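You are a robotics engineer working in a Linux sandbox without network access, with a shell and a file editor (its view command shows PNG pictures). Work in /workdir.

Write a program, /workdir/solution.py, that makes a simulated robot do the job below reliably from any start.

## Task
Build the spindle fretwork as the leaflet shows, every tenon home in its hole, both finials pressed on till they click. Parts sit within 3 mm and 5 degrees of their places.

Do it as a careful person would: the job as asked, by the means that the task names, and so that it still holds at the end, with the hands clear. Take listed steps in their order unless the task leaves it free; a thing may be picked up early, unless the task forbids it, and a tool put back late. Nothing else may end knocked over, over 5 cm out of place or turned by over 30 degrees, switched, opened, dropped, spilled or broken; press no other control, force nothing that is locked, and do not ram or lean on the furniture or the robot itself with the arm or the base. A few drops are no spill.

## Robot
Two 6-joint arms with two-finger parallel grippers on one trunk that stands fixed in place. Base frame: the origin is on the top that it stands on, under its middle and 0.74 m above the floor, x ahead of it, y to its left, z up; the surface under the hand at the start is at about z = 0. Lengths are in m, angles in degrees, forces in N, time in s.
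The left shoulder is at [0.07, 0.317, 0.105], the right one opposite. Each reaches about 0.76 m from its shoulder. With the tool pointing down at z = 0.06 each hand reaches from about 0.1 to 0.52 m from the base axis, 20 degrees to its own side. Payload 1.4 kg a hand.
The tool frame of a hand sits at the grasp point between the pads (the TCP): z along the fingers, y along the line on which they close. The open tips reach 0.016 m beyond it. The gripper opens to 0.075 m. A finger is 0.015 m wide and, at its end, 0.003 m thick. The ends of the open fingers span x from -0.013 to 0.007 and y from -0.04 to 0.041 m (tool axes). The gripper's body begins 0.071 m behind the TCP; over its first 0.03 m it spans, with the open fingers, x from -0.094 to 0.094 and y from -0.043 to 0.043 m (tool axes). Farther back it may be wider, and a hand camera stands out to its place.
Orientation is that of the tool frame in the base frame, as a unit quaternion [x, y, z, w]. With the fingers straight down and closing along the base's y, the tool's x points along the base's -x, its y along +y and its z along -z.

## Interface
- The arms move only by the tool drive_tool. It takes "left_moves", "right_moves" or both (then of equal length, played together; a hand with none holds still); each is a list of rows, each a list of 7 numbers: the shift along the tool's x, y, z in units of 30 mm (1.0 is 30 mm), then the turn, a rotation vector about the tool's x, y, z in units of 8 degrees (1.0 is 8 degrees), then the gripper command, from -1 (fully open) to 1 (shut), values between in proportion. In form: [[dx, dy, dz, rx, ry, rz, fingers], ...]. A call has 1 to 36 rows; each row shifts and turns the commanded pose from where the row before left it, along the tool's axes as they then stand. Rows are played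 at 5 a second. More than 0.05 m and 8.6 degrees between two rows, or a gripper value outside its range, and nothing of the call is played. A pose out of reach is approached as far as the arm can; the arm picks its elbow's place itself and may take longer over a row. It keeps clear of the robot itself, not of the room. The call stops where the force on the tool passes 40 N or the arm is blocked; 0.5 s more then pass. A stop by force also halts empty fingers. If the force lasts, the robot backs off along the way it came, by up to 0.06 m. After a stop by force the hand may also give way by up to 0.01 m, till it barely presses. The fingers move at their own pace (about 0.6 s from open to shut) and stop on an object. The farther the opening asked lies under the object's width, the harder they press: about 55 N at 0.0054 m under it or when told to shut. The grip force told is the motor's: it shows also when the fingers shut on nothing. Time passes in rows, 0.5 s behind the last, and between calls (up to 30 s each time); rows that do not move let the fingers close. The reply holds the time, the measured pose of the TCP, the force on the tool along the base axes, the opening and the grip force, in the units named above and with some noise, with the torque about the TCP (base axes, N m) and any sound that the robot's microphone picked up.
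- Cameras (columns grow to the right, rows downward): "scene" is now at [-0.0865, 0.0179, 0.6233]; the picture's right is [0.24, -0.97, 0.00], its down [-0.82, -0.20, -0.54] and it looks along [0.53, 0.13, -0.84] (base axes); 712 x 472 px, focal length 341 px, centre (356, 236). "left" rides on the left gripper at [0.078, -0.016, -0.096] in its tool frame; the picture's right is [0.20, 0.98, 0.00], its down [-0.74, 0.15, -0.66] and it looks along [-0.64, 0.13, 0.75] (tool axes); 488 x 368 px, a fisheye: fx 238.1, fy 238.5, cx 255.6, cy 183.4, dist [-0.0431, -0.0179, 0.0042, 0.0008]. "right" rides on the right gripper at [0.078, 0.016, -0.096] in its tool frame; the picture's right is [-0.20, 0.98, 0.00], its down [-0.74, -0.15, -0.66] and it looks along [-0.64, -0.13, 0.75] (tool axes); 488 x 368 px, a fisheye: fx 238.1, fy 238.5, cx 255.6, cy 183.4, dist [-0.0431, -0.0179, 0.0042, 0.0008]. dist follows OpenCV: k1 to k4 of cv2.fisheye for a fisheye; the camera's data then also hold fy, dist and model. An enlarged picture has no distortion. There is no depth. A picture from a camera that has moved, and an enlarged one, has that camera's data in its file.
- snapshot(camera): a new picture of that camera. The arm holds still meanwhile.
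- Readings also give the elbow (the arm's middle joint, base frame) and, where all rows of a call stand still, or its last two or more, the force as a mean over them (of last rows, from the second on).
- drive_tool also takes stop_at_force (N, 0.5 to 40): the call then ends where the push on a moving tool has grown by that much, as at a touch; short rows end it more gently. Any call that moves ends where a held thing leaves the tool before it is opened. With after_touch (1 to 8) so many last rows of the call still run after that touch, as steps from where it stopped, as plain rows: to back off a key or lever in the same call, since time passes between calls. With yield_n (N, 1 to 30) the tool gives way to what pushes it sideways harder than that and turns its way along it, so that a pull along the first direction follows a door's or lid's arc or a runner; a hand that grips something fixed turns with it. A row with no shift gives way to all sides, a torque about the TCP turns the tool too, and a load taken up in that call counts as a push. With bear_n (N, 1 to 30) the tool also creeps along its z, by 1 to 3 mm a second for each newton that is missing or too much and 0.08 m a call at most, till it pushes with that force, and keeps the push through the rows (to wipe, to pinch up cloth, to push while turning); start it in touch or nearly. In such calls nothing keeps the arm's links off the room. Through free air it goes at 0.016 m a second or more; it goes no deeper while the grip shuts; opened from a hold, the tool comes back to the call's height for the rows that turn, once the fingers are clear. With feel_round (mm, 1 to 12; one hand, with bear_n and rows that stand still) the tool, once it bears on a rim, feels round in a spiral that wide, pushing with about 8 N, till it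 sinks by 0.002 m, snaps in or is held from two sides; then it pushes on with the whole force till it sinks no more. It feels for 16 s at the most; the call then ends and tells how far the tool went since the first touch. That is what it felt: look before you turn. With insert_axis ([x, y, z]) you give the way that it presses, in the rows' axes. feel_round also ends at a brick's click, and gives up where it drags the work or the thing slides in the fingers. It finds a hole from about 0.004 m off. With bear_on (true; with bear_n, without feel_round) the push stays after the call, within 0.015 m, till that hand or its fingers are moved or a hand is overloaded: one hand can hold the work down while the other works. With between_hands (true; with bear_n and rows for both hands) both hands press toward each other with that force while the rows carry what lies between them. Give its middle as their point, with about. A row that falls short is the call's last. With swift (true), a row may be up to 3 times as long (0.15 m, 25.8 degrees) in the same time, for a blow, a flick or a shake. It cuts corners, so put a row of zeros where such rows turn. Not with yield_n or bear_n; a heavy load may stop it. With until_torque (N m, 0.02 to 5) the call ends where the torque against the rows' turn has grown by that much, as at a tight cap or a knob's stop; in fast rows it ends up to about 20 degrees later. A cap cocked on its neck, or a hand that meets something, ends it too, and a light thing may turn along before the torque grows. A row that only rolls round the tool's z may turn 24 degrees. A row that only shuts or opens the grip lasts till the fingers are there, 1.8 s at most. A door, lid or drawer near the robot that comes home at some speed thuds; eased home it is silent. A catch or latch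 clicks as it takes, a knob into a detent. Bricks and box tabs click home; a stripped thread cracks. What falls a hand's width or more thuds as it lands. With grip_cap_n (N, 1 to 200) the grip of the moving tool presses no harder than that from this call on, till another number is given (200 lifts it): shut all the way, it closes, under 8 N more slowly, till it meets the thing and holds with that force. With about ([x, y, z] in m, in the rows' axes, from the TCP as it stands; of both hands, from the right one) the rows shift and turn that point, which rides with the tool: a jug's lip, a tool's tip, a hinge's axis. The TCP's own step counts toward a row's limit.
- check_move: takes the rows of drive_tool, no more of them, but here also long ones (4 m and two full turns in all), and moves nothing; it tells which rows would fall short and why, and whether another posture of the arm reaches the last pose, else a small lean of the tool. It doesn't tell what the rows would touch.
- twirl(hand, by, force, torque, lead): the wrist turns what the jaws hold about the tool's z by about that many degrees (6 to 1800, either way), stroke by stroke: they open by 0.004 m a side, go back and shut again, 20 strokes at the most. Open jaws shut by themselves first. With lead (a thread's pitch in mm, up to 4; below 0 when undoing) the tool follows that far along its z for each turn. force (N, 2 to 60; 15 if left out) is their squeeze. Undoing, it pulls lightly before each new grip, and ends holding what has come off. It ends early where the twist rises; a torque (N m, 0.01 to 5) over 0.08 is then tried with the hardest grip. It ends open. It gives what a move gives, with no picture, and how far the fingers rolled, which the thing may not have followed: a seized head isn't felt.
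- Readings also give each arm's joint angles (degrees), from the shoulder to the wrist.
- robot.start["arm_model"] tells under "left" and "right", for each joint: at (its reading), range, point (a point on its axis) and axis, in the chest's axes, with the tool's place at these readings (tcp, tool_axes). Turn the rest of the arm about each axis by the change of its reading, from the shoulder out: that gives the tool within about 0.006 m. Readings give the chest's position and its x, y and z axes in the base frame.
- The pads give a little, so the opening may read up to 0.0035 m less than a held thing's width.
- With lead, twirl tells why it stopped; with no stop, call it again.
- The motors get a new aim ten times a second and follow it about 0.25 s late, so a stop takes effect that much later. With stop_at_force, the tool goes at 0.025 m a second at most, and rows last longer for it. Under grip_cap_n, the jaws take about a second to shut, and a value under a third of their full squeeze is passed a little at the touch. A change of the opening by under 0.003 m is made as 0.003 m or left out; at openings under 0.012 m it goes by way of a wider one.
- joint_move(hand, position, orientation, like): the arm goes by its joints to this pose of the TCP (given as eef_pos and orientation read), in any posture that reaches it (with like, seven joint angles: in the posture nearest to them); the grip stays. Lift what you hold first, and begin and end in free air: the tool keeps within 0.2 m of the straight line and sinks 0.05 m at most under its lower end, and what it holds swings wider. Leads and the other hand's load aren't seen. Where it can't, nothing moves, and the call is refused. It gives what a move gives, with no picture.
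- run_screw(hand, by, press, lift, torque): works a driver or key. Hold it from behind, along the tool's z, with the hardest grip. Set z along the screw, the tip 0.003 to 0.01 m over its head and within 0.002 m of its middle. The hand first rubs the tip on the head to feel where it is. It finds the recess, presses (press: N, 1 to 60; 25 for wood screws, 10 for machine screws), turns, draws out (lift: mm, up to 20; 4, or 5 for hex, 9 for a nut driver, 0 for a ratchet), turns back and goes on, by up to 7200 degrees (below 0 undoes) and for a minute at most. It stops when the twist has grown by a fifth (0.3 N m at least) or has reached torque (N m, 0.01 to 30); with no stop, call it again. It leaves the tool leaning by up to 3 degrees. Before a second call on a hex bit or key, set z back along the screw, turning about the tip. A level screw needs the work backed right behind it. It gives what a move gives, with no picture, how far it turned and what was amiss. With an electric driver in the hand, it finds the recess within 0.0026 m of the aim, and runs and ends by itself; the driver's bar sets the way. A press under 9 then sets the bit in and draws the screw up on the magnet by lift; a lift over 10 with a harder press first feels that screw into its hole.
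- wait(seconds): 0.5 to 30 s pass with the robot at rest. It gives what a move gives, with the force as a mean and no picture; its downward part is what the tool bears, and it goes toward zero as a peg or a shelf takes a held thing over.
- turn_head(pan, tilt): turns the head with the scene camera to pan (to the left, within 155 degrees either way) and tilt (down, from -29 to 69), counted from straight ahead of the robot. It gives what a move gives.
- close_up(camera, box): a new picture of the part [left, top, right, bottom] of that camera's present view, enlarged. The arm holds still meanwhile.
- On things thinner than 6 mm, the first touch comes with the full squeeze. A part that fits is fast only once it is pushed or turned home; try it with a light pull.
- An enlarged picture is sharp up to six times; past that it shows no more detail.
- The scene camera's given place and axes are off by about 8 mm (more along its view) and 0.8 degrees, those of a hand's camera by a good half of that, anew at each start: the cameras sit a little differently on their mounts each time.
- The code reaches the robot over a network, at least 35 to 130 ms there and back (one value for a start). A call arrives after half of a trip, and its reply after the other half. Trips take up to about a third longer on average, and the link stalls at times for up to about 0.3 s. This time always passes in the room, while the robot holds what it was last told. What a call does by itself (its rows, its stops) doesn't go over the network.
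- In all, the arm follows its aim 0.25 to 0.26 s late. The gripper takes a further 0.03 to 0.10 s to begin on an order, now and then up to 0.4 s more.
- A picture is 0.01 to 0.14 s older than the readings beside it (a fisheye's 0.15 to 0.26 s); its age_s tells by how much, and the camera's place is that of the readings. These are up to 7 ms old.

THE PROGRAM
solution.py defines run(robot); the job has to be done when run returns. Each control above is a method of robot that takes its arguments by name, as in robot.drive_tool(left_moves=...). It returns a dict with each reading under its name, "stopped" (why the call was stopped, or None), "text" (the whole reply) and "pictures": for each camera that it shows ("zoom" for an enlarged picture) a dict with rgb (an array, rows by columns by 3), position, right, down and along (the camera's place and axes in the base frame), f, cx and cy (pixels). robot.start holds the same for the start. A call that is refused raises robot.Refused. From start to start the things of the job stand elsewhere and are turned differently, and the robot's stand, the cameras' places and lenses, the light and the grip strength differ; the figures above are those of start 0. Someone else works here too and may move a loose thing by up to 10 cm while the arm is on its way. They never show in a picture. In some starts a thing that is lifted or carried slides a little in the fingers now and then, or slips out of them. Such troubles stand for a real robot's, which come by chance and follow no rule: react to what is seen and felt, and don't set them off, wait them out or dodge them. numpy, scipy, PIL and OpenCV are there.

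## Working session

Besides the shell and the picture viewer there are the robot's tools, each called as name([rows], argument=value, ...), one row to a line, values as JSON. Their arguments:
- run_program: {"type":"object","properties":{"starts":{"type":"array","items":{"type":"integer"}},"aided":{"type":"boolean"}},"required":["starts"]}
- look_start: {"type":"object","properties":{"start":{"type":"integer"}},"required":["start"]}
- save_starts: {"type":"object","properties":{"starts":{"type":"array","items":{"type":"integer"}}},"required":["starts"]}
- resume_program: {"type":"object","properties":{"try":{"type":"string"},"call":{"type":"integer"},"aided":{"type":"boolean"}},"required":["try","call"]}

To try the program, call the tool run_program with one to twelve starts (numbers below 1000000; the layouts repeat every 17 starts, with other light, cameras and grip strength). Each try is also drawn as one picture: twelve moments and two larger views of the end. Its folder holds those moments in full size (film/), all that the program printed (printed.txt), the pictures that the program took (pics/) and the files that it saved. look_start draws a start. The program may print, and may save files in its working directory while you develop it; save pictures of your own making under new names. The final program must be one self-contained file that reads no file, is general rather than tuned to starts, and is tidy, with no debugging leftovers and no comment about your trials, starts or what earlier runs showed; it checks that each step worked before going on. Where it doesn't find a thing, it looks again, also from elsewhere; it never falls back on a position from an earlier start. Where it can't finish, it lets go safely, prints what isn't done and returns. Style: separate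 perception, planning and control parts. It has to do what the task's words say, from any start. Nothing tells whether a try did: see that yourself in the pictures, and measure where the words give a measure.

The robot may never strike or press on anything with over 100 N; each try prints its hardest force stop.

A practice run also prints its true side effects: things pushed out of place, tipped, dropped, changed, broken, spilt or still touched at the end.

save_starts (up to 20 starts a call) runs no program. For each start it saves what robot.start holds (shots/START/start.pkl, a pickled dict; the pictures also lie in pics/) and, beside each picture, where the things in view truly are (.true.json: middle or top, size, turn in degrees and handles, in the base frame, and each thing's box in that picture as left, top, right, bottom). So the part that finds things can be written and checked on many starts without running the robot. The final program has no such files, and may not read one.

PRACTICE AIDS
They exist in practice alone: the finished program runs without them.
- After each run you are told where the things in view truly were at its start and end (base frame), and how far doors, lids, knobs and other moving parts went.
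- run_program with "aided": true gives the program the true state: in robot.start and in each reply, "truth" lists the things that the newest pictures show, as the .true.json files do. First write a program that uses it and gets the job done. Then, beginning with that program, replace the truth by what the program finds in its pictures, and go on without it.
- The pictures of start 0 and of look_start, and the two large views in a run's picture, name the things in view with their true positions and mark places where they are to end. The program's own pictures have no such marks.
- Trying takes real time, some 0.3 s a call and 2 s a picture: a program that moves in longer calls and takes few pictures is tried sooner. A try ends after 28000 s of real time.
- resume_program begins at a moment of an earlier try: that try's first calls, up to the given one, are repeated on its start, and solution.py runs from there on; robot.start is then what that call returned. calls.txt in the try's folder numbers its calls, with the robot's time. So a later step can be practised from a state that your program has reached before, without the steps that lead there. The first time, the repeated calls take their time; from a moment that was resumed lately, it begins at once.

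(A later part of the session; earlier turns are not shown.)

```bash
cd /workdir; cat src/d_plan.py
```

```text
# ======================================================================================
# Planning
# ======================================================================================

class Trouble(Exception):
    """A step did not go as planned; it may be tried anew."""


TRAVEL_CLEARANCE = 22 * MM
BACK_OFF = 45 * MM
STEP_BACK = 25 * MM
HOVER = 7 * MM


class Fence:
    """The space known to be free of other things: over the kit, widening upward, and high up round the arms' feet."""

    CEILING = 0.63
    DISCS = np.array([(x, y * sign) for x, y in ((0.06, 0.3), (-0.14, 0.38)) for sign in (-1, 1)])

    def __init__(self, ground):
        feet = [arm_foot(side)[:2] for side in SIDES]
        self.sides = ConvexHull(np.array(ground + feet)).equations if ground else None

    def distance(self, points):
        """How far inside the points are."""
        flat, z = points[:, :2], points[:, 2]
        inside = np.minimum(0.27 - cdist(flat, self.DISCS).min(1), z - 0.2)
        if self.sides is not None:
            inside = np.maximum(inside, 15 * MM + 0.3 * z - (flat @ self.sides[:, :2].T + self.sides[:, 2]).max(1))
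        return np.minimum(inside, self.CEILING - z)


class Obstacles:
    """What one arm, with a given finger gap and whatever it holds, has to keep clear of."""

    def __init__(self, world, arm, gap, loaded=True, ignore=()):
        self.arm, self.gap, self.fence = arm, gap, Fence(world.ground)
        self.failures = [tool for failed, tool in world.failures if failed is arm]
        held = world.riders(arm)
        self.load = np.zeros((0, 4))
        for thing in held if loaded else ():
            balls = thing.shape.spheres()
            self.load = np.r_[self.load, np.c_[carry(relative(arm, thing), balls[:, :3]), balls[:, 3]]]
        self.solids = [(thing.shape, thing.pose()) for thing in world.things if thing not in held and thing not in ignore]
        self.solids += [(other.body(PARKED[side]), np.eye(4)) for side, other in world.arms.items() if other is not arm]
        self.solids.append((POLE, np.eye(4)))

    def add(self, shape, T):
        self.solids.append((shape, T))
        return self

    def clearance(self, joints, table_factor=1.0):
        """For each posture, the least distance to anything (up to 40 mm) and how far the arm is inside the fence."""
        centres, radii = self.arm.balls_at(joints, self.gap, self.load)
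        trunk = len(LINK_BALLS[0]) + len(LINK_BALLS[1])
        hand = trunk + len(LINK_BALLS[2]) + len(LINK_BALLS[3])
        own = np.linalg.norm(centres[:, hand::3, None] - centres[:, None, :trunk], axis=3) - radii[hand::3, None] - radii[:trunk]
        fenced = self.fence.distance(centres[:, trunk:].reshape(-1, 3)).reshape(len(centres), -1) - radii[trunk:]
        centres, radii = centres[:, len(LINK_BALLS[0]) + 2:], radii[len(LINK_BALLS[0]) + 2:]
        points, radii = centres.reshape(-1, 3), np.tile(radii, len(centres))
        room = np.minimum(table_factor * (points[:, 2] - radii), 40 * MM)
        for shape, T in self.solids:
            near = ((points - carry(T, shape.middle)) ** 2).sum(1) < (shape.reach + radii + 40 * MM) ** 2
            if near.any():
                room[near] = np.minimum(room[near], shape.distance(carry(inverse(T), points[near])) - radii[near])
        return np.array([np.minimum(room.reshape(len(centres), -1).min(1), own.min((1, 2)) + 5 * MM), fenced.min(1)])


def joint_travel(change):
    """Roughly how far (m) the hand moves with a change of posture."""
    return np.linalg.norm(change * [0.45, 0.45, 0.4, 0.35, 0.3, 0.2], axis=-1)


def between(a, b, step):
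    return np.linspace(a, b, 2 + int(joint_travel(b - a) / step))


def find_route(obstacles, start, goal, rng):
    """Postures from start to goal between which the arm can move freely: two random trees that grow together."""
    ends, side = np.array([start, goal]), obstacles.arm.side
    tight, least_room = obstacles.clearance(ends), min(joint_room(side, ends).min() - 0.01, 0)

    def free(a, b):
        path = between(a, b, 10 * MM)
        away = joint_travel(path[:, None] - ends)
        needed = (tight[:, None] - [[[1.5 * MM]], [[5 * MM]]] + 0.15 * np.maximum(away - 0.02, 0)).min(2)
        needed = np.minimum(needed, [[TRAVEL_CLEARANCE], [0]])
        return (joint_room(side, path) >= least_room).all() and (obstacles.clearance(path) >= needed).all()

    def nearest(tree, posture):
        return tree[joint_travel(np.array([branch[-1] for branch in tree]) - posture).argmin()]

    if free(start, goal):
        return [start, goal]
    trees = [[start]], [[goal]]
    for attempt in range(3000):
        grown, other = trees[attempt % 2], trees[1 - attempt % 2]
        sample = start + rng.random() * (goal - start) + rng.normal((0, -12, -15, 0, 0, 0), (20, 20, 25, 25, 20, 25)) * DEG
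        if attempt > 100 and rng.random() < 0.3:
            sample[1:] = TUCKED[1:] + rng.normal(0, 3, 5) * DEG
        branch = nearest(grown, sample)
        tip = branch[-1] + (sample - branch[-1]) * min(1, rng.uniform(0.03, 0.2) / joint_travel(sample - branch[-1]))
        if free(branch[-1], tip):
            grown.append(branch + [tip])
            if free(tip, nearest(other, tip)[-1]):
                route = grown[-1] + nearest(other, tip)[::-1]
                return shorten(route[::-1] if attempt % 2 else route, free)
    raise Trouble("no free way for the %s arm" % side)


def shorten(route, free):
    route = [route[0]] + [posture for a, b in zip(route, route[1:]) for posture in between(a, b, 0.06)[1:]]
    short, at = [route[0]], 0
    while at < len(route) - 1:
        at = next((k for k in range(len(route) - 1, at + 1, -1) if free(route[at], route[k])), at + 1)
        short.append(route[at])
    return short


class Grip:
    """A way to hold a part: a point of it (mm) lies between the pads, depth beyond the TCP; the tilt counts from its z."""

    def __init__(self, point, depth, tilt_deg, width, merit, roll_deg=0, pinch=True):
        self.contact = np.array([0 if pinch else 4, 0, depth]) * MM
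        self.tool = pose(rot_y(np.pi - tilt_deg * DEG) @ rot_z(roll_deg * DEG), np.array(point) * MM) @ pose(p=-self.contact)
        self.tilt, self.width, self.merit, self.pinch = tilt_deg * DEG, width * MM, merit, pinch
        self.opening = self.width + (16 if pinch else 7) * MM


def grips_for(kind):
    """A little tilt keeps the soft wrist right above the part; much tilt is for parts that lie on their side."""
    if kind == "top rail":
        return [Grip((along, 0, 9), 9.5, tilt, 40, -abs(along) / 40 - abs(tilt) / 60)
                for along in range(-125, 126, 25) for tilt in (-32, -20, 10, 20, 32)]
    steep = (55, 62, 70, 80, 90, -90, -80, -70)
    if kind == "finial":
        return [Grip((0, 0, 7), 6.5, tilt, 24, -abs(abs(tilt) - 70) / 25) for tilt in steep]
    if kind == "ball":
        return [Grip((0, 0, 0), 5.5, tilt, 29, -abs(tilt - 22) / 15) for tilt in (12, 16, 20, 25, 30, 36, 45, *steep[:5])]
    height, width = {"post": (112, 28), "spindle": (119, 14)}.get(kind, (114, 10))
    return ([Grip((0, 0, height), 0, tilt, width, -abs(tilt - 14) / 12) for tilt in (12, 16, 20, 25, 30, 38)]
            + [Grip((0, 0, height), 5 if kind == "post" else 11, tilt, width, -3 - abs(tilt) / 30) for tilt in steep])


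def spare_grips(kind):
    """Further grips that will do for moving a part to a better spot; a finial can also be held end to end."""
    if kind != "finial":
        return []
    depths = ((7, 0), (11, -1.5))
    return ([Grip((0, 0, 7), depth, sign * tilt, 24, merit - abs(tilt - 90) / 40)
             for depth, merit in depths for tilt in range(48, 136, 7) for sign in (-1, 1)]
            + [Grip((0, 0, 20.5), depth, 90, 41, merit - 2, roll) for depth, merit in depths for roll in (-90, 90)])


def presses_for(part):
    """Ways to bear on a part on its seat; a ball is pushed by the finger tips astride its dowel, tilted to clear the palm."""
    kind = part.kind
    if kind == "ball":
        least = 28 if part.parent.kind == "low dowel" else 11
        return [Grip((0, 0, 13), 16.5, least + more, 12.5, -more / 4, pinch=False) for more in range(0, 16, 3)]
    if kind == "top rail":
        return [Grip((along, 0, 9), 9.5, tilt, 40, -abs(tilt) / 20) for along in range(-125, 126, 25) for tilt in (-20, 10, 20, 32)]
    height, width = {"finial": (22, 24), "post": (112, 28), "spindle": (119, 14)}.get(kind, (126, 10))
    return [Grip((0, 0, height), 0, tilt, width, -abs(tilt - 11) / 4) for tilt in (9, 11, 13, 15, 17, 20, 24, 30)]


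def twins(kind):
    """The turns that leave a part looking the same."""
    turns = [pose(rot_z(a * DEG)) for a in range(0, 360, 180 if kind == "top rail" else 10)]
    return turns + [turn @ pose(rot_x(np.pi)) for turn in turns] if kind == "ball" else turns


def backed_off(tool, distance=BACK_OFF):
    return shifted(tool, -distance * tool[:3, 2])


def approach(tool):
    return [tool, backed_off(tool, BACK_OFF / 2), backed_off(tool)]


def best_station(obstacles, ways, least=1.5 * MM, bonus=lambda number: 0):
    """Of several ways (lists of tool poses), the roomiest that is unlike those that failed: (merit, its number), or None."""
    arm, numbers, postures = obstacles.arm, [], []
    for number, way in enumerate(ways):
        joints = list(itertools.takewhile(lambda found: found is not None, map(arm.joints_at, way)))
        if len(joints) == len(way):
            numbers.append(number)
            postures.append(joints)
    if not numbers:
        return None
    postures = np.array(postures)
    room = joint_room(arm.side, postures).min(1)
    usable = room > (1 * DEG if least else -1 * DEG)
    if not usable.any():
        return None
    numbers, postures, room = np.array(numbers)[usable], postures[usable], room[usable]
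    clearance, fenced = obstacles.clearance(postures.reshape(-1, 6), 4.0).reshape(2, len(postures), -1).min(2)
    merit = (-6 * np.exp(-clearance / (4 * MM)) - 2 * np.exp(-room / (3 * DEG)) + np.minimum(fenced, 0) / (15 * MM)
             - (postures[:, 0, 4] / (45 * DEG)) ** 2 - 0.4 * (postures[:, 0, 5] / (90 * DEG)) ** 2)
    merit += [bonus(k) - sum(5 * np.exp(-stride(ways[k][0], tool) / 0.12) for tool in obstacles.failures) for k in numbers]
    merit[clearance < least] = -np.inf
    return (merit.max(), numbers[merit.argmax()]) if np.isfinite(merit.max()) else None


class Seat:
    """Where a part belongs: a place on its base, entered from above over the stroke (mm) and let go of at the slack."""

    def __init__(self, kind, base, place, stroke, slack=0.0):
        self.kind, self.base, self.place = kind, base, place
        self.stroke, self.slack, self.unknowns = stroke * MM, slack * MM, base.unknowns

    def pose(self):
        return self.base.pose() @ self.place

    def error_of(self, part):
        """The pose of a part in this seat's frame, without such turns as leave it looking the same."""
        T = relative(self, part)
        if part.kind == "top rail":
            return T @ pose(rot_z(np.pi if T[0, 0] < 0 else 0))
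        return pose(rot_onto(UP, T[:3, 2]) if part.kind in RODS else None, T[:3, 3])

    def heights_of(self, part):
        """How far a part, or each end of a rail, stands above this seat."""
        return carry(self.error_of(part), part.ends() * [1, 1, 0])[:, 2]

    def height_of(self, part):
        return self.heights_of(part).max()

    def lean_of(self, part):
        """How far the tip of a rod stands aside from where the top rail is to meet it."""
        return np.linalg.norm(carry(self.error_of(part), 143 * MM * UP)[:2]) if part.kind in RODS else 0.0

    def tool_at(self, plan):
        """The tool's pose for pressing a part, shifted to where that part is now."""
        point = carry(plan.tool, plan.grip.contact)
        return self.pose() @ shifted(plan.tool, carry(self.error_of(plan.part), point) - point)

    def tool_for(self, part, height, like):
        """The tool's pose, turned as little as can be from like, that has a held part at a height above this seat."""
        held, goal = part.place.value, self.pose()
        R = like[:3, :3] @ held[:3, :3]
        for axis in (2, 0) if isinstance(part.shape, Bar) else (2,):
            R = rot_onto(R[:, axis], goal[:3, axis] * np.sign(R[:, axis] @ goal[:3, axis])) @ R
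        return pose(R, goal[:3, 3] + height * (UP if self.base is TABLE else goal[:3, 2])) @ inverse(held)


# The leaflet's steps: each part and the hole of the bottom rail that it goes into or over.
STEPS = (("post", 1), ("post", 7), ("spindle", 3), ("spindle", 5), ("low dowel", 2), ("low dowel", 6), ("high dowel", 4),
         ("ball", 2), ("ball", 4), ("ball", 6), ("top rail", 4), ("finial", 1), ("finial", 7))
ROD_IN_HOLE = {hole: kind for kind, hole in STEPS if kind in RODS}
COLLARS = {"low dowel": 30, "high dowel": 72}


def seat_for(world, kind, hole):
    """The seat of a step, or None while what it rests on is missing."""
    rails = world.all_of("bottom rail")
    if not rails:
        return None
    if kind in RODS:
        return Seat(kind, rails[0], pose(p=rails[0].shape.holes[hole - 1]), 19)
    if kind == "top rail":
        return Seat(kind, rails[0], pose(p=154 * MM * UP), 30)
    rod = occupant(world, seat_for(world, ROD_IN_HOLE[hole], hole))
    if rod is None:
        return None
    if kind == "finial":
        return Seat(kind, rod, pose(p=148 * MM * UP), 12, 3.5)
    collar = COLLARS[rod.kind]
    return Seat(kind, rod, pose(p=(collar + 13) * MM * UP), 143 - collar, 98 - collar)


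def occupant(world, seat):
    parts = world.all_on(seat.base) if seat else []
    return next((part for part in parts if part.kind == seat.kind and np.linalg.norm(relative(seat, part)[:2, 3]) < 15 * MM), None)


def open_steps(world):
    parts = [occupant(world, seat_for(world, *step)) for step in STEPS]
    return [step for step, part in zip(STEPS, parts) if part is None or not part.home]


def foreseen(world, step):
    """The world as it will be when that step is due."""
    later, steps = copy.copy(world), STEPS[:STEPS.index(step)]
    used = [part for kind, _ in steps if kind != step[0] for part in world.free_parts(kind)]
    later.things = [thing for thing in world.things if thing not in used]
    for seat in (seat_for(later, *earlier) for earlier in steps):
        if occupant(later, seat) is None:
            later.things.append(Thing(seat.kind, seat.base, Unknown(seat.place, 0)))
    return later


class Plan:
    """One arm's way to go about a part: the grip and the tool's pose in the frame of the part or of its seat."""

    def __init__(self, arm, part, grip, tool, merit):
        self.arm, self.part, self.grip, self.tool, self.merit = arm, part, grip, tool, merit


def best_plan(plans):
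    return max(filter(None, plans), key=lambda plan: plan.merit, default=None)


def plan_taking(world, arm, part, start, grip):
    """The best way to take up a part that lies at the pose start with this grip, or None."""
    tools = [turn @ grip.tool for turn in twins(part.kind) if (start @ turn @ grip.tool)[2, 2] < -0.3]
    obstacles = Obstacles(world, arm, grip.opening, loaded=False, ignore=[part]).add(part.shape, start)
    best = best_station(obstacles, [approach(start @ tool) for tool in tools])
    return best and Plan(arm, part, grip, tools[best[1]], best[0])


def plan_leaving(world, arm, part, seat, grip, tool):
    """The best way to seat a part that is held like that (the tool's pose in the part's frame), or None."""
    released = shifted(seat.pose(), seat.slack * UP)
    tools, ways = [], []
    for turned in (turn @ tool for turn in twins(part.kind)):
        hover = arm.joints_at(shifted(seat.pose() @ turned, (seat.stroke + HOVER) * UP))
        if hover is not None and joint_room(arm.side, hover) > 2 * DEG:
            tools.append(turned)
            ways.append(approach(released @ turned))
    obstacles = Obstacles(world, arm, grip.opening, loaded=False, ignore=[part]).add(part.shape, released)
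    best = best_station(obstacles, ways)
    return best and Plan(arm, part, grip, tools[best[1]], best[0])


def plan_transfer(world, arm, part, start, seat, grips):
    """The best way for this arm to take a part from the pose start so that it can bring it to the seat, or None."""
    plans = []
    for grip in grips:
        take = plan_taking(world, arm, part, start, grip)
        leave = take and plan_leaving(world, arm, part, seat, grip, take.tool)
        if leave:
            plans.append(Plan(arm, part, grip, take.tool, grip.merit + take.merit + leave.merit))
    return best_plan(plans)


def plan_pressing(world, arm, part, seat):
    """The best way for this arm to press a part from where it is down into its seat, or None."""
    plans, touched = [], [part, part.parent] if part.kind == "ball" else [part]
    heights = np.maximum(seat.heights_of(part), 0)
    start, along = shifted(seat.pose(), heights.max() * UP), 0.7 * part.ends()[:, 0] @ heights / (heights.sum() + 2 * MM)
    for grip in presses_for(part):
        tools = [turn @ grip.tool for turn in twins(part.kind) if turn[2, 2] > 0]
        ways = [[T @ tool for T in (seat.pose(), blend(seat.pose(), start, 0.5), start)]
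                + [backed_off(T @ tool, STEP_BACK) for T in (seat.pose(), start)] for tool in tools]
        best = best_station(Obstacles(world, arm, grip.opening, ignore=touched), ways,
                            bonus=lambda k: -abs(carry(tools[k], grip.contact)[0] - along) / (40 * MM))
        if best:
            plans.append(Plan(arm, part, grip, tools[best[1]], grip.merit + best[0]))
    return best_plan(plans)


def free_holes(world, rack):
    return [hole for hole in rack.shape.holes
            if all(np.linalg.norm(rod.place.value[:2, 3] - hole[:2]) > 10 * MM for rod in world.all_on(rack))]


def rests_for(world, part, slack=0):
    """Seats in which a part can be put aside: free holes of the racks for a rod, then the roomiest spots on the table."""
    racks = world.all_of("rack") if part.kind in RODS else []
    others = [thing for thing in world.things if thing is not part and thing.parent is TABLE]
    fence, balls, spots, rng = Fence(world.ground), part.shape.spheres(), [], np.random.default_rng(0)
    for spot, yaw in itertools.product(WORK_AREA[8::12, ::12].reshape(-1, 3), range(0, 1 if part.kind == "ball" else 360, 45)):
        if part.kind == "top rail":
            T = pose(rot_z(yaw * DEG), spot)
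        else:
            T = resting(part.kind, spot, 0 if part.kind == "ball" else 90 * DEG, yaw * DEG, 0, 0)[1]
        points = carry(T, balls[:, :3])
        room = min([fence.distance(points).min() + 10 * MM, POLE.distance(points).min() - 30 * MM]
                   + [np.linalg.norm(points - arm_foot(side) * [1, 1, 0], axis=1).min() - 0.11 for side in SIDES]
                   + [thing.shape.distance(carry(inverse(thing.pose()), points)).min() for thing in others]) - balls[:, 3].max()
        if room > 22 * MM:
            spots.append((min(room, 50 * MM) + 10 * MM * rng.random(), Seat(part.kind, TABLE, T, 12 + slack, slack)))
    return ([Seat(part.kind, rack, pose(p=hole), 19) for rack in racks for hole in free_holes(world, rack)]
            + [seat for _, seat in sorted(spots, key=lambda spot: -spot[0])])


def ease_of_taking(world, part):
    """The merit of the best way to take up a part at all; the search ends at an easy one."""
    ease = -np.inf
    for arm, grip in itertools.product(world.arms.values(), grips_for(part.kind) + spare_grips(part.kind)):
        plan = plan_taking(world, arm, part, part.pose(), grip) if ease < -3 else None
        ease = max(ease, plan.merit) if plan else ease
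    return ease


def plan_relay(world, later, part, seat):
    """Where to put a part now so that it can be taken anew for its seat in the later world: (first plan, rest), or None."""
    def best_few(plans):
        return sorted(filter(None, plans), key=lambda plan: -plan.merit - plan.grip.merit)[:3]

    grips, takes, leaves, choices = grips_for(part.kind), [], [], []
    for arm in world.arms.values():
        takes += best_few(plan_taking(world, arm, part, part.pose(), grip) for grip in grips + spare_grips(part.kind))
        leaves += best_few(plan_leaving(later, arm, part, seat, grip, grip.tool) for grip in grips)
    for rest in rests_for(world, part) if takes and leaves else ():
        seconds = [(plan_taking(later, leave.arm, part, rest.pose(), leave.grip), leave) for leave in leaves]
        seconds = [(take.merit + leave.merit + leave.grip.merit, leave.arm) for take, leave in seconds if take]
        for take in takes if len(seconds) >= min(3, len(leaves)) else ():
            first = plan_leaving(world, take.arm, part, rest, take.grip, take.tool)
            if first:
                second = max(merit + (arm is take.arm) for merit, arm in seconds)
                choices.append((take.grip.merit + take.merit + first.merit + second + take.arm.learnt, take, rest))
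        if len({rest for _, _, rest in choices}) >= 12:
            break
    return max(choices, key=lambda choice: choice[0])[1:] if choices else None


def plan_viewpoint(world, arm, target, swing_deg, tilt_deg, distance, lowest=0.24):
    """A posture, as near to the wish as can be, in which the hand's camera sees the target ahead of the fingers."""
    eye, outward = world.cameras[arm.side].mount.value[:3, 3], target - arm_foot(arm.side)
    obstacles, choices = Obstacles(world, arm, arm.gap), []
    for swing, tilt, away, aside in itertools.product(range(-75, 76, 15), range(15, 66, 10), np.arange(0.2, 0.6, 0.05), (0, 18)):
        R = rot_z(np.arctan2(outward[1], outward[0]) + swing * DEG) @ rot_y(np.pi - tilt * DEG)
        tool = pose(R, target - R @ (eye + away * rot_y(-(aside + 4) * DEG)[:, 2]))
        joints = arm.joints_at(tool) if tool[2, 3] >= lowest else None
        if joints is not None and joint_room(arm.side, joints) > 3 * DEG:
            wish = np.array([(swing - swing_deg) / 20, (tilt - tilt_deg) / 20, (away - distance) / 0.08, 1 - aside / 18])
            choices.append((wish @ wish, joints))
    for _, joints in sorted(choices, key=lambda choice: choice[0]):
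        if (obstacles.clearance(joints)[:, 0] > (35 * MM, 0)).all():
            return joints
    return None
```

```bash
cd /workdir; cat src/e_control.py src/f1_survey.py
```

```text
# ======================================================================================
# Control
# ======================================================================================

ROW_SHIFT, ROW_TURN, MOST_ROWS = 30 * MM, 8 * DEG, 36
FAINT_FORCE, CLEAR_FORCE, FORCE_STEP = 3.0, 5.0, 2.5
SINKING = 0.22 * MM  # how much lower than it is the tool reads for each newton that it bears


class Hand:
    """Moves one arm and its fingers. Poses handed to it are true poses of the tool in the table's frame."""

    def __init__(self, robot, world, side):
        self.robot, self.world, self.side = robot, world, side
        self.arm, self.camera = world.arms[side], world.cameras[side]
        self.fingers, self.reply, self.snaps, self.rng = -1.0, robot.start, 0, np.random.default_rng(0)
        self.errand, self.risen = None, False

    def held(self):
        return next(iter(self.world.all_on(self.arm)), None)

    def play(self, readings, rest=1, start=None, **options):
        """Drives from the present reading through further ones, a row each, and rests for some rows."""
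        poses = [self.arm.reading() if start is None else start] + list(readings)
        changes = [pose_log(inverse(a) @ b) for a, b in zip(poses, poses[1:])] + [np.zeros(6)] * rest
        rows = [[*map(float, change / np.repeat([ROW_SHIFT, ROW_TURN], 3)), self.fingers] for change in changes]
        for first in range(0, len(rows), MOST_ROWS):
            try:
                self.reply = self.robot.drive_tool(**{self.side + "_moves": rows[first:first + MOST_ROWS]}, **options)
            except self.robot.Refused as refusal:
                raise Trouble("a move was refused: %s" % refusal) from refusal
            for arm in self.world.arms.values():
                arm.moved_to(arm.read_tool(self.reply))
                arm.gap = self.reply[arm.side + "_finger_gap"]
            self.snaps += any(word in self.reply["text"].partition("heard")[2] for word in ("snap", "click"))
            if self.reply["stopped"]:
                raise Trouble("the %s arm was stopped: %s" % (self.side, self.reply["stopped"]))

    def set_fingers(self, gap):
        order = float(np.clip(1 - 2 * gap / WIDEST_GAP, -1, 1))
        if order != self.fingers:
            self.fingers = order
            self.play([], rest=3)

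    def reading_at(self, T):
        joints = self.arm.joints_at(T)
        if joints is None or joint_room(self.side, joints) < -1.5 * DEG:
            raise Trouble("the %s arm cannot reach that pose" % self.side)
        return tool_pose(self.side, joints)

    def glide(self, T, step=8 * MM, rest=1):
        """Goes straight to a pose nearby."""
        start, end = self.arm.reading(), self.reading_at(T)
        count = 1 + int(stride(start, end) / step)
        self.play([blend(start, end, k / count) for k in range(1, count + 1)], rest)

    def miss(self, T, point):
        """How far a point that rides on the tool is from where pose T would have it."""
        return carry(self.arm.pose(), point) - carry(T, point)

    def force(self):
        """The upward force on the tool, as the motors tell it."""
        return self.reply.get(self.side + "_mean force", self.reply[self.side + "_ft_force"])[2]

    def settle(self, T, tolerance=0.7 * MM, points=((0, 0, 0),), step=8 * MM):
        """Glides to a pose and makes up for what the soft joints fall short of, unless something is in the way."""
        for _ in range(4):
            self.glide(T, step)
            if np.linalg.norm(self.miss(T, points) * [1, 1, 0.5], axis=1).max() < tolerance or self.force() > 7:
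                break

    def give(self, point):
        """How far each joint yields to a newton of upward force at a point of the tool."""
        lever = self.arm.reading()[:3, :3] @ point
        return joint_levers(self.side, self.arm.joints) @ np.r_[UP, np.cross(lever, UP)] / JOINT_STIFFNESS

    def reaim(self, aim, new_aim):
        """Changes the posture that the joints aim at, which under load is not the one they have."""
        new_aim = np.clip(new_aim, LOWEST - 2 * DEG, HIGHEST + 2 * DEG)
        poses = tool_pose(self.side, between(aim, new_aim, 3 * MM))
        self.play(poses[1:], 3, poses[0])
        return new_aim

    def push(self, seated, points, end, firm, most):
        """Lowers points of the tool toward a height above where the pose seated has them, and tells the height reached.

        It stops at a snap, at the force most, when it slips aside, or near the end once the force is by firm above that of
        sliding. To raise the force, the soft joints are aimed as far beyond their places as an upright load bends them back."""
        self.play([], rest=3)
        idle, snaps, height = self.force(), self.snaps, self.miss(seated, points)[:, 2].max()
        step, more, drag, aim, patience = 1.5 * MM, 0.0, 0.0, self.arm.joints, 4
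        for _ in range(50):
            goal = joints_for(self.side, self.reading_at(shifted(seated, (height - step) * UP)))
            give = self.give(np.mean(points, axis=0))
            aim = self.reaim(aim, aim + goal - self.arm.joints - give * min(more, 2.5 * DEG / np.linalg.norm(give)))
            miss, before = self.miss(seated, points), height
            height, aside = miss[:, 2].max(), np.linalg.norm(miss[:, :2], axis=1).max()
            force = self.force() - idle if self.force() - idle > FAINT_FORCE else 0.0
            lag = self.arm.reading()[2, 3] - tool_pose(self.side, aim + give * force)[2, 3]
            if force > most or lag > (10 + force) * MM or aside > 12 * MM or self.snaps > snaps:
                break
            if patience < 4 or height < end + 2 * MM and force > drag + firm or height + SINKING * force < end - 1.5 * MM:
                if aside < 1.3 * MM or not force or not patience:
                    break
                step, more, patience = 0.0, 0.0, patience - 1
            elif before - height > max(0.6 * step, 1 * MM):
                drag = force if height > end + 3 * MM else drag
                step, more = min(max(1.5 * step, 1.5 * MM), 8 * MM, max(height - end + 1 * MM, 1.5 * MM)), 0.0
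            else:
                step, more = (0.0, FORCE_STEP) if force > CLEAR_FORCE else (1.5 * MM, 0.0)
        if force or lag > 2 * MM:
            self.reaim(aim, self.arm.joints)
        return height + SINKING * force

    def withdraw(self, shift):
        """Shifts the tool that far, or as far as the arm can."""
        for share in (1, 0.75, 0.5, 0.25):
            T = shifted(self.arm.pose(), share * shift)
            joints = self.arm.joints_at(T)
            if joints is not None and joint_room(self.side, joints) > -1 * DEG:
                return self.glide(T, 6 * MM)

    def back_off(self, distance=BACK_OFF):
        self.withdraw(-distance * self.arm.pose()[:3, 2])

    def follow(self, route, obstacles):
        """Goes along a route of postures, slowly at its corners and where it is tight."""
        legs = [between(a, b, 3 * MM) for a, b in zip(route, route[1:])]
        path = np.concatenate([legs[0][:1]] + [leg[1:] for leg in legs])
        poses = tool_pose(self.side, path)
        way = np.r_[0, np.cumsum([stride(a, b) for a, b in zip(poses, poses[1:])])]
        corners = way[np.r_[0, np.cumsum([len(leg) - 1 for leg in legs])]]
        pace = np.clip(obstacles.clearance(path)[0], 8 * MM, 32 * MM)
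        pace = np.minimum(pace, np.sqrt((5 * MM) ** 2 + 14 * MM * np.abs(way[:, None] - corners).min(1)))
        times = np.r_[0, np.cumsum(np.diff(way) / pace[1:])]
        ticks = np.linspace(0, times[-1], 2 + int(times[-1]))[1:]
        self.play(tool_pose(self.side, np.array([np.interp(ticks, times, joint) for joint in path.T]).T))

    def travel_to(self, joints):
        if joint_travel(joints - self.arm.joints) > 5 * MM:
            obstacles = Obstacles(self.world, self.arm, self.arm.gap)
            self.follow(find_route(obstacles, self.arm.joints, joints, self.rng), obstacles)

    def travel(self, T):
        self.errand = T
        self.travel_to(joints_for(self.side, self.reading_at(T)))

    def park(self):
        if joint_travel(PARKED[self.side] - self.arm.joints) > 30 * MM:
            self.travel_to(PARKED[self.side])

    def rise(self):
        """From the starting pose straight up, leaning the tool as the wrist needs it, to above all parts."""
        if not self.risen:
            start, wrist, self.risen = self.arm.reading(), heading(self.arm.joints[0] + np.pi / 2), True
            self.play([pose(rot_exp(-wrist * np.interp(z, (0.14, 0.27), (0, 30 * DEG))) @ start[:3, :3], [*start[:2, 3], z])
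                       for z in np.linspace(start[2, 3], 0.27, 12)[1:]])


# ======================================================================================
# Control: looking around
# ======================================================================================

BARS = {"bottom rail": 1, "top rail": 1, "rack": 2}
KIT = collections.Counter(kind for kind, _ in STEPS)
TOUR = ((0, 35, 0.4), (35, 45, 0.3), (-30, 30, 0.3), (30, 45, 0.3), (-35, 55, 0.3), (20, 25, 0.35))


class Survey:
    """Moves the arms out of the scene camera's way, or their cameras about, to learn where everything is."""

    def __init__(self, robot):
        self.world = World(robot.start)
        self.eyes = Eyes(robot, self.world)
        self.finder, self.scene = Finder(self.eyes), self.world.cameras["scene"]
        self.hands = {side: Hand(robot, self.world, side) for side in SIDES}
        self.hand, self.unsorted = None, {}

    def park(self):
        """Clears the scene camera's view; a held part stays over the table, and the long top rail where it is."""
        for hand in sorted(self.hands.values(), key=lambda hand: hand is not self.hand):
            if hand.held() is None:
                hand.park()
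            elif hand.held().kind != "top rail":
                hand.travel_to(np.r_[SIDES[hand.side] * 50 * DEG, TUCKED[1:]])

    def use(self, side):
        """Makes way for that arm and, the first time, learns its errors."""
        for hand in self.hands.values():
            if hand.side != side:
                hand.park()
        self.hand = self.hands[side]
        if not self.hand.arm.learnt:
            self.learn_arm(self.hand)
            self.hand.arm.learnt = True
        return self.hand

    def sides_by_ease(self, target):
        """The arms to look at a spot with: the one that holds a part, else both, the handier one first."""
        return ([side for side, hand in self.hands.items() if hand.held()]
                or sorted(SIDES, key=lambda side: np.linalg.norm(target - arm_foot(side)) - 0.25 * self.world.arms[side].learnt))

    def view_from_hand(self, side, target, *wish):
        """Takes a hand to where its camera sees the target; gives that camera, or None if there is no such place."""
        hand = self.use(side)
        joints = plan_viewpoint(self.world, hand.arm, target, *wish)
        if joints is None:
            return None
        hand.travel_to(joints)
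        return hand.camera

    def observe_bars(self, view, camera, target):
        bars = [bar for bar in self.world.all_on(TABLE) if bar.kind in BARS]
        for bar in sorted(bars, key=lambda bar: np.linalg.norm(bar.middle() - target)):
            self.eyes.observe(view, camera, bar)

    def learn_arm(self, hand):
        """Finds the errors of an arm and its camera by looking at the nearest rails and racks from several sides."""
        bars = [bar.middle() for bar in self.world.all_on(TABLE) if bar.kind in BARS]
        bars.sort(key=lambda middle: np.linalg.norm(middle - arm_foot(hand.side)))
        for target, wish in zip(itertools.cycle(bars[:3]), TOUR):
            joints = plan_viewpoint(self.world, hand.arm, target, *wish)
            if joints is not None:
                hand.travel_to(joints)
                view = self.eyes.overview(hand.camera)
                self.eyes.observe_fingers(view, hand.camera)
                self.observe_bars(view, hand.camera, target)

    def outlooks(self, cells, unseen):
        """Cameras to look with: the scene camera with the arms in ever new places, and the hands' over the unseen cells."""
        yield self.scene
        self.park()
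        yield self.scene
        spots = list(WORK_AREA[48::60, 40::64].reshape(-1, 3))
        for _ in range(14):
            interest = unseen * np.exp(np.minimum(Fence(self.world.ground).distance(cells), 0) / 0.08)
            leads = self.finder.leads
            target = leads.pop(0) if leads else spots.pop(np.argmax((cdist(spots, cells) < 0.11) @ interest))
            camera = self.view_from_hand(self.sides_by_ease(target)[0], target, 0, 15, 0.35)
            if camera is not None:
                yield camera
                yield self.scene

    def search(self, wanted):
        """Looks from one place after another till at least that many things of each kind are known."""
        def missing():
            return [kind for kind, count in wanted.items() if len(self.world.all_of(kind)) < count]

        cells = WORK_AREA[::4, ::4].reshape(-1, 3) + 12 * MM * UP
        unseen, fresh = np.ones(len(cells)), np.ones(len(cells), bool)
        for camera in self.outlooks(cells, unseen) if missing() else ():
            covered = camera.covers(carry(inverse(camera.pose()), cells))
            shown = unscreened(camera, cells, covered, self.world.screens(camera))
            if camera is self.scene and (shown & fresh).sum() < 20:
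                continue
            view = self.eyes.overview(camera)
            if camera is self.scene:
                fresh &= ~shown
            else:
                self.observe_bars(view, camera, camera.pose()[:3, 3])
            unseen[shown & self.eyes.sample(view, camera, cells[None])[1][0]] *= 0.1
            self.find_bars(view, camera)
            self.finder.find_loose(view, camera, [kind for kind, count in KIT.items() if len(self.world.all_of(kind)) < count])
            if not missing():
                break

    def find_bars(self, view, camera):
        for kind, count in BARS.items():
            for _ in range(count - len(self.world.all_of(kind))):
                bar = self.finder.find_bar(view, camera, kind)
                if bar is not None and kind == "rack":
                    self.doubt_holes(bar)

    def doubt_holes(self, rack):
        """All holes of a rack are to be looked at; till then those that seem free count as holding the thickest rod."""
        for hole in free_holes(self.world, rack):
            self.world.add("post", rack, pose(p=hole), IN_HOLE)
        self.unsorted.update({rod: [] for rod in self.world.all_on(rack)})

    def doubt(self, part):
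        """A part was not seen where it should be."""
        if part.parent in self.world.all_of("rack"):
            self.doubt_holes(part.parent)
        else:
            self.world.forget(part)

    def sort_rods(self):
        """Looks at the racks from the side to tell what stands in their doubtful holes."""
        for rack in self.world.all_of("rack"):
            rods, target = [rod for rod in self.world.all_on(rack) if rod in self.unsorted], rack.middle() + 60 * MM * UP
            for side, tilt, offset in itertools.product(self.sides_by_ease(target), (50, 35), (0, 35)):
                if all(is_clear(self.unsorted[rod]) for rod in rods):
                    break
                outward, across = target - arm_foot(side), rack.pose()[:3, 1]
                swing = np.arctan(np.cross(outward, across)[2] / (outward @ across + 1e-9)) / DEG
                camera = self.view_from_hand(side, target, np.clip(swing, -55, 55) - np.sign(swing) * offset, tilt, 0.35)
                view = camera and self.eyes.shoot(camera, np.concatenate([thing.outline() for thing in (rack, *rods)]))
                if view and self.eyes.observe(view, camera, rack, [slid(rack, 3, 2)]):
                    for rod in rods:
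                        self.unsorted[rod] += self.finder.rod_scores(view, camera, rod)
            if rods and not any(self.unsorted[rod] for rod in rods):
                self.world.forget(rack)
                raise Trouble("a rack is not where it was")
            for rod in rods:
                kind = rod_kind(self.unsorted.pop(rod))
                self.world.forget(rod)
                if kind is not None:
                    self.world.add(kind, rack, rod.place.value, IN_HOLE)

    def check_on(self, thing):
        """Forgets a thing that is gone from its spot; a bottom rail that carries parts is only let go for a newly found one."""
        view = self.eyes.shoot(self.scene, thing.outline(), 25 * MM)
        if view and self.eyes.observe(view, self.scene, thing, [slid(thing, 3, 2), slid(thing, 10, 6)]) is False:
            riders = self.world.riders(thing)
            self.world.forget(thing)
            if riders and thing.kind == "bottom rail":
                self.world.carry_over(riders, thing, self.finder.find_bar(self.eyes.overview(self.scene), self.scene, thing.kind))

    def find_frame(self):
        """Checks on what lies on the table and seeks the rails and racks that are not known."""
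        self.park()
        for thing in self.world.all_on(TABLE):
            self.check_on(thing)
        self.search(BARS)
        if not self.world.all_of("bottom rail"):
            raise Trouble("the bottom rail is not to be found")

    def find_kit(self):
        """Seeks whatever else is missing of the kit."""
        self.use(self.hand.side if self.hand else self.sides_by_ease(self.world.all_of("bottom rail")[0].middle())[0])
        self.sort_rods()
        self.search(KIT)
        self.finder.leads.clear()
        if any(len(self.world.all_of(kind)) < KIT[kind] for kind in RODS):
            for rack in self.world.all_of("rack"):
                self.doubt_holes(rack)
        self.sort_rods()
```

```bash
cd /workdir; cat src/f2_handling.py src/g_job.py
```

```text
# ======================================================================================
# Control: handling the parts
# ======================================================================================

ENTRY = 4 * MM
NUDGES = np.array([(0, 0), (0, 0), (2, 0), (-2, 0), (0, 2), (0, -2)]) * MM


class Handling:
    """Takes parts up, seats them and presses them home, watching them all the way."""

    def __init__(self, survey):
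        self.survey, self.world, self.eyes, self.scene = survey, survey.world, survey.eyes, survey.scene
        self.belief, self.grip, self.origin = survey.world.belief, None, None

    def sight_loose(self, hand, part):
        """Checks on a part that is about to be taken."""
        view = self.eyes.shoot(hand.camera, part.outline(), 15 * MM)
        if view is not None:
            self.eyes.observe_setting(view, hand.camera, part.parent, part)
            leeways = [slid(part, 2, 3), slid(part, 7, 10)] if part.parent is TABLE else [LEANING, spread(1, 2)]
            if self.eyes.observe(view, hand.camera, part, leeways):
                return
        self.survey.doubt(part)
        raise Trouble("the %s is not where it was" % part.kind)

    def sight_held(self, hand, part, base=TABLE):
        """Finds how a part sits in the fingers and where the base under it is.

        The scene camera helps out where the hand's own fails, and with the top rail and the finials, of which that sees little."""
        self.belief.loosen(part.place, in_fingers(part, 0.3, 0.3))
        leeways, held, setting = [in_fingers(part, 3, 3), in_fingers(part, 10, 8), in_fingers(part, 16, 22)], [], []
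        for camera in (hand.camera, self.scene):
            below = base is not TABLE and (base.kind in RODS or camera is self.scene)
            view = self.eyes.shoot(camera, np.r_[part.outline(), base.outline(90 * MM)] if below else part.outline(), 15 * MM)
            if view is not None:
                held.append(self.eyes.observe(view, camera, part, () if verdict(held) else leeways))
                setting.append(self.eyes.observe_setting(view, camera, base, part))
            if verdict(held) and verdict(setting) and (base is TABLE or part.kind not in ("top rail", "finial")):
                return
        if verdict(setting) is False:
            raise Trouble("what the %s goes onto is not where it was" % part.kind)
        if verdict(held) is False or not verdict(held) and base is TABLE:
            raise Trouble("the %s is not in the fingers as it should be" % part.kind)

    def pick(self, hand, plan):
        part, base, self.grip = plan.part, plan.part.parent, plan.grip
        hand.set_fingers(plan.grip.opening)
        hand.travel(backed_off(part.pose() @ plan.tool))
        self.sight_loose(hand, part)
        if not best_station(Obstacles(self.world, hand.arm, plan.grip.opening - MM), [approach(part.pose() @ plan.tool)], 0):
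            raise Trouble("the way to the %s is not free" % part.kind)
        hand.glide(backed_off(part.pose() @ plan.tool, 18 * MM))
        self.sight_loose(hand, part)
        hand.settle(part.pose() @ plan.tool, 1 * MM, step=5 * MM)
        hand.set_fingers(0)
        if not -4.5 * MM < hand.arm.gap - plan.grip.width < 1.5 * MM:
            raise Trouble("the fingers missed the %s" % part.kind)
        held, self.origin = inverse(plan.tool), Seat(part.kind, base, part.place.value, 12 if base is TABLE else 19)
        self.belief.set_down(part, hand.arm, held, respread(spread((1.5, 0.4, 1.5), (0.7, 2, 0.7)), held))
        self.lift_clear(hand, part, 0 if base is TABLE else base.shape.size[2])
        self.shake_up(base)

    def lift_clear(self, hand, part, level):
        """Raises a held part till it is seen to hang above that level."""
        for _ in range(3):
            hand.withdraw(max(level + 12 * MM - part.outline()[:, 2].min(), 8 * MM) * UP)
            self.sight_held(hand, part)
            if part.outline()[:, 2].min() > level + 4 * MM:
                return
        raise Trouble("the %s does not come clear" % part.kind)

    def line_up(self, hand, part, seat, like):
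        """Brings the leading points of a held part right above where they go in."""
        for attempt in range(6):
            self.sight_held(hand, part, seat.base)
            aim, points = seat.tool_for(part, seat.stroke + 4 * MM, like), carry(part.place.value, part.ends())
            miss = np.linalg.norm(hand.miss(aim, points)[:, :2], axis=1).max()
            doubt = np.sqrt(np.trace(self.belief.predict(seat, part)[1][:2, :2]))
            if seat.base is TABLE or attempt and max(miss, doubt - 0.5 * MM) < (0.6 + 0.35 * attempt) * MM:
                return
            hand.settle(aim, 0.6 * MM, points)
        raise Trouble("the %s cannot be lined up with its place" % part.kind)

    def enter(self, hand, part, seat, like):
        """Feels a held part a little way into its seat; gives the tool's pose that would have it home and the points that bear."""
        across = unit(like[:3, 1] * [1, 1, 0])
        for attempt, nudge in enumerate(NUDGES @ [np.cross(across, UP), across]):
            self.line_up(hand, part, seat, like)
            seated = shifted(seat.tool_for(part, seat.stroke, like), nudge - seat.stroke * UP)
            points = carry(part.place.value, part.ends()) if part.kind == "top rail" else [self.grip.contact]
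            if hand.push(seated, points, seat.stroke - ENTRY, np.inf, 11 if attempt else 7) < seat.stroke - ENTRY + 0.5 * MM:
                return seated, points
            hand.glide(seat.tool_for(part, seat.stroke + HOVER, like))
        raise Trouble("the %s does not go into its place" % part.kind)

    def put(self, hand, seat, plan):
        """Carries the held part to its seat, lowers it in and lets go; a top rail that stands on a rod's tip is lifted off again."""
        part, like = plan.part, seat.pose() @ plan.tool
        hand.travel(seat.tool_for(part, seat.stroke + HOVER, like))
        seated, points = self.enter(hand, part, seat, like)
        snaps, balked = hand.snaps, False
        try:
            hand.push(seated, points, seat.slack, 4, 6 if seat.base is TABLE else 22)
            if part.kind == "top rail" and seat.base is not TABLE and part.balks < 2:
                self.belief.loosen(part.place, in_fingers(part, 2, 2))
                self.sight_held(hand, part, seat.base)
                balked = seat.height_of(part) > 8 * MM
        finally:
            part.clicked, part.balks = hand.snaps > snaps, part.balks + balked
            if not balked:
                self.let_go(hand, part, seat.base)
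        if balked:
            self.lift_clear(hand, part, seat.pose()[2, 3] + seat.stroke)
        elif seat.base is not TABLE:
            self.inspect(hand.camera, part, seat)

    def let_go(self, hand, part, base):
        hand.set_fingers(self.grip.opening)
        self.belief.hand_over(part, base)
        self.belief.loosen(part.place, slid(part, 2, 4) + spread(1, 2) if base is TABLE else spread(0.5, 0.5))
        self.shake_up(base)
        hand.back_off()

    def shake_up(self, base):
        """Allows for what the touch of a hand may have done to the base and to what it stands on."""
        while base is not TABLE:
            self.belief.loosen(base.place, slid(base, 1, 0.4) if base.parent is TABLE else 0.1 * LEANING)
            base = base.parent

    def inspect(self, camera, part, seat):
        """Looks how a part stands on its seat, with the scene camera too if need be; tells as Eyes.gauge does."""
        way = np.concatenate([carry(shifted(seat.pose(), height * UP) @ inverse(part.pose()), part.outline())
                              for height in (0, seat.stroke)])
        sightings = []
        for camera in (self.scene, camera) if part.kind == "top rail" else (camera, self.scene):
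            view = not verdict(sightings) and self.eyes.shoot(camera, way, 20 * MM)
            if view:
                self.eyes.observe_setting(view, camera, seat.base, part)
                sightings.append(self.judge(view, camera, part, seat))
        return verdict(sightings)

    def judge(self, view, camera, part, seat):
        """Tells if a part is seen on its seat and notes if it is home; each press that it has had speaks for that."""
        seen, allowed = self.eyes.gauge(view, camera, part, seat), (1.7 + 0.6 * part.presses) * MM
        if seen is not None:
            low = seen and seat.height_of(part) < allowed
            if low and part.kind in RODS:
                self.belief.bring_down(seat, part)
            part.home = low and seat.lean_of(part) < allowed and (part.kind != "finial" or part.clicked or part.presses >= 3)
        return seen

    def press(self, hand, seat, plan):
        """Bears on a part that is not home yet, upright: with the finger tips on a ball, else with the part in the grip."""
        part, grip, planned = plan.part, plan.grip, seat.tool_at(plan)
        hand.set_fingers(grip.opening)
        hand.travel(backed_off(planned, STEP_BACK))
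        if self.inspect(hand.camera, part, seat) is False:
            self.world.forget(part)
            raise Trouble("the %s is not in its place" % part.kind)
        if part.home or stride(planned, seat.tool_at(plan)) > 6 * MM:
            return
        hand.glide(backed_off(seat.tool_at(plan), STEP_BACK))
        hand.settle(shifted(seat.tool_at(plan), (0 if grip.pinch else 3 * MM) * UP), step=5 * MM)
        hand.set_fingers(0 if grip.pinch else grip.width)
        snaps, most = hand.snaps, min(29 + 3 * part.presses, 36)
        try:
            firm = most if part.kind == "finial" else 5 + 5 * part.presses
            hand.push(seat.pose() @ plan.tool, [grip.contact], 0, firm, most)
        finally:
            part.clicked, part.presses = part.clicked or hand.snaps > snaps, part.presses + 1
            hand.set_fingers(grip.opening)
            self.shake_up(seat.base)
            hand.back_off(STEP_BACK)
        self.inspect(hand.camera, part, seat)

    def get_clear(self, hand):
        """After a mishap: forgets a part that was lost and takes the hand away from whatever it is at."""
        if hand.held() is not None and hand.arm.gap < 4 * MM:
            self.world.forget(hand.held())
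        if hand.held() is None and hand.fingers == 1:
            hand.set_fingers(self.grip.opening)
        if Obstacles(self.world, hand.arm, hand.arm.gap).clearance(hand.arm.joints)[0, 0] < 6 * MM:
            hand.withdraw(25 * MM * (-hand.arm.pose()[:3, 2] if hand.held() is None else UP))


# ======================================================================================
# The job
# ======================================================================================

MOST_SETBACKS = 12
AWKWARD = -9


class Job:
    """Works through the leaflet, always on the first part that is not home."""

    def __init__(self, robot):
        self.survey = Survey(robot)
        self.world, self.handling, self.stuck_at = self.survey.world, Handling(self.survey), None

    def choose(self, plans_for):
        """The best of the plans that each arm can make, with a leaning to the arm at work; that arm is made ready."""
        def liking(plan):
            return plan.merit + plan.arm.learnt + (plan.arm is self.survey.hand.arm)

        arms = sorted(self.world.arms.values(), key=lambda arm: arm is not self.survey.hand.arm)
        plan = plans_for(arms[0])
        if plan is None or plan.merit < -3:
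            plan = max(filter(None, (plan, plans_for(arms[1]))), key=liking, default=None)
        if plan is None:
            return None
        known = plan.arm.learnt
        self.survey.use(plan.arm.side)
        return plan if known else self.choose(plans_for)

    def move_aside(self, part, seat, later):
        """Moves a part to a spot from which it is well brought to its seat in the later world; tells if there is one."""
        first, rest = plan_relay(self.world, later, part, seat) or (None, None)
        if first is not None:
            hand = self.survey.use(first.arm.side)
            self.handling.pick(hand, plan_transfer(self.world, hand.arm, part, part.pose(), rest, [first.grip]) or first)
            part.moved_aside = True
            self.put_down(hand, [rest])
        return first is not None

    def look_ahead(self):
        """Moves the balls and finials that the growing fretwork would put out of reach."""
        for step in (("ball", 4), ("finial", 1)):
            for part in self.world.free_parts(step[0]):
                later = foreseen(self.world, step)
                ease = ease_of_taking(later, part)
                if ease < -6 and not part.moved_aside and ease_of_taking(self.world, part) > ease + 2:
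                    self.move_aside(part, seat_for(later, *step), later)

    def fetch(self, seat):
        """Takes up a part for the seat; if no arm can well bring one there in one go, first moves one to a better spot."""
        parts, grips = self.world.free_parts(seat.kind), grips_for(seat.kind)
        if not parts:
            raise Trouble("no %s is to be found" % seat.kind)
        plan = self.choose(lambda arm: best_plan(plan_transfer(self.world, arm, part, part.pose(), seat, grips) for part in parts))
        for part in parts:
            if (plan is None or plan.merit < AWKWARD and not part.moved_aside) and self.move_aside(part, seat, self.world):
                return
        if plan is None:
            raise Trouble("no arm can bring a %s to its place" % seat.kind)
        self.handling.pick(self.survey.hand, plan)

    def put_down(self, hand, seats):
        """Puts the held part on the first of the seats that the arm can reach, else back where it came from, else aside."""
        def all_seats():
            yield from seats
            if self.handling.origin.base in (TABLE, *self.world.things):
                yield self.handling.origin
            for slack in (0, 6):
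                yield from sorted(rests_for(self.world, part, slack),
                                  key=lambda rest: (rest.base is TABLE, np.linalg.norm(rest.pose()[:3, 3] - part.middle())))

        part = hand.held()
        for seat in all_seats():
            plan = plan_leaving(self.world, hand.arm, part, seat, self.handling.grip, inverse(part.place.value))
            if plan is not None:
                self.handling.put(hand, seat, plan)
            if hand.held() is None:
                return
        raise Trouble("there is no place to put the %s" % part.kind)

    def finish(self, part, seat):
        if part.presses >= 6:
            raise Trouble("the %s does not go home" % part.kind)
        plan = self.choose(lambda arm: plan_pressing(self.world, arm, part, seat))
        if plan is None:
            raise Trouble("no arm can press the %s home" % part.kind)
        self.handling.press(self.survey.hand, seat, plan)

    def advance(self, kind, hole):
        """Does the next thing for one step."""
        seat, hand = seat_for(self.world, kind, hole), self.survey.hand
        part = occupant(self.world, seat)
        if hand.held() is not None:
            self.put_down(hand, [seat] if hand.held().kind == kind and part is None else [])
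        elif part is not None:
            self.finish(part, seat)
        elif kind != "top rail" or self.review()[:1] == [(kind, hole)]:
            self.fetch(seat)

    def review(self):
        """Checks that what has been built is still home and if the next part has dropped into its seat; gives the open steps."""
        self.survey.park()
        world, eyes, scene = self.world, self.survey.eyes, self.survey.scene
        rail, unseen = world.all_of("bottom rail")[0], []
        view = eyes.shoot(scene, np.r_[rail.outline(), rail.outline() + 0.19 * UP], 15 * MM)
        if view and eyes.observe(view, scene, rail, [slid(rail, 3, 2)]):
            for step in STEPS[-3:] if occupant(world, seat_for(world, *STEPS[-3])) else STEPS:
                seat = seat_for(world, *step)
                part = occupant(world, seat)
                if part is None:
                    self.try_seat(view, seat)
                    break
                if self.handling.judge(view, scene, part, seat) is False:
                    unseen.append((part, seat))
        for part, seat in unseen:
            camera = self.survey.view_from_hand(self.survey.sides_by_ease(part.middle())[0], part.middle(), 0, 55, 0.25)
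            if not (camera and self.handling.inspect(camera, part, seat)):
                world.forget(part)
        return open_steps(world)

    def try_seat(self, view, seat):
        """Looks whether a part that has gone missing is in this seat."""
        if seat is not None and len(self.world.all_of(seat.kind)) < KIT[seat.kind]:
            part = self.world.add(seat.kind, seat.base, seat.place, IN_HOLE)
            if not self.handling.judge(view, self.survey.scene, part, seat):
                self.world.forget(part)

    def get_ready(self):
        """At the start and after each setback: frees the hands and finds out how things stand."""
        for hand in self.survey.hands.values():
            hand.rise()
        if self.survey.hand is not None:
            self.handling.get_clear(self.survey.hand)
        self.survey.find_frame()
        self.review()
        self.survey.find_kit()
        if self.survey.hand.held() is None:
            self.look_ahead()

    def build(self):
        for _ in range(8 * len(STEPS)):
            steps = open_steps(self.world) or self.review()
            if not steps:
                return
            if steps != self.stuck_at:
                self.world.failures.clear()
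            self.advance(*steps[0])
        raise Trouble("the parts do not stay home")

    def note_setback(self):
        """From the second setback on the same step, the plans keep away from what has failed."""
        steps, hand = open_steps(self.world), self.survey.hand
        if steps == self.stuck_at and hand is not None and hand.errand is not None:
            self.world.failures.append((hand.arm, hand.errand))
        self.stuck_at = steps

    def wind_up(self):
        """Puts aside whatever is still held and takes the arms away."""
        hand = self.survey.hand
        if hand is not None:
            self.handling.get_clear(hand)
            if hand.held() is not None:
                self.put_down(hand, [])
        self.survey.park()

    def do(self):
        for _ in range(MOST_SETBACKS):
            try:
                self.get_ready()
                self.build()
                print("The fretwork is built.")
                return
            except Trouble as trouble:
                print("Setback: %s." % trouble)
                self.note_setback()
        try:
            self.wind_up()
        except Trouble as trouble:
            print("While winding up: %s." % trouble)
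        print("Not done: " + ", ".join("the %s at hole %d" % step for step in open_steps(self.world)))


def run(robot):
    Job(robot).do()
```

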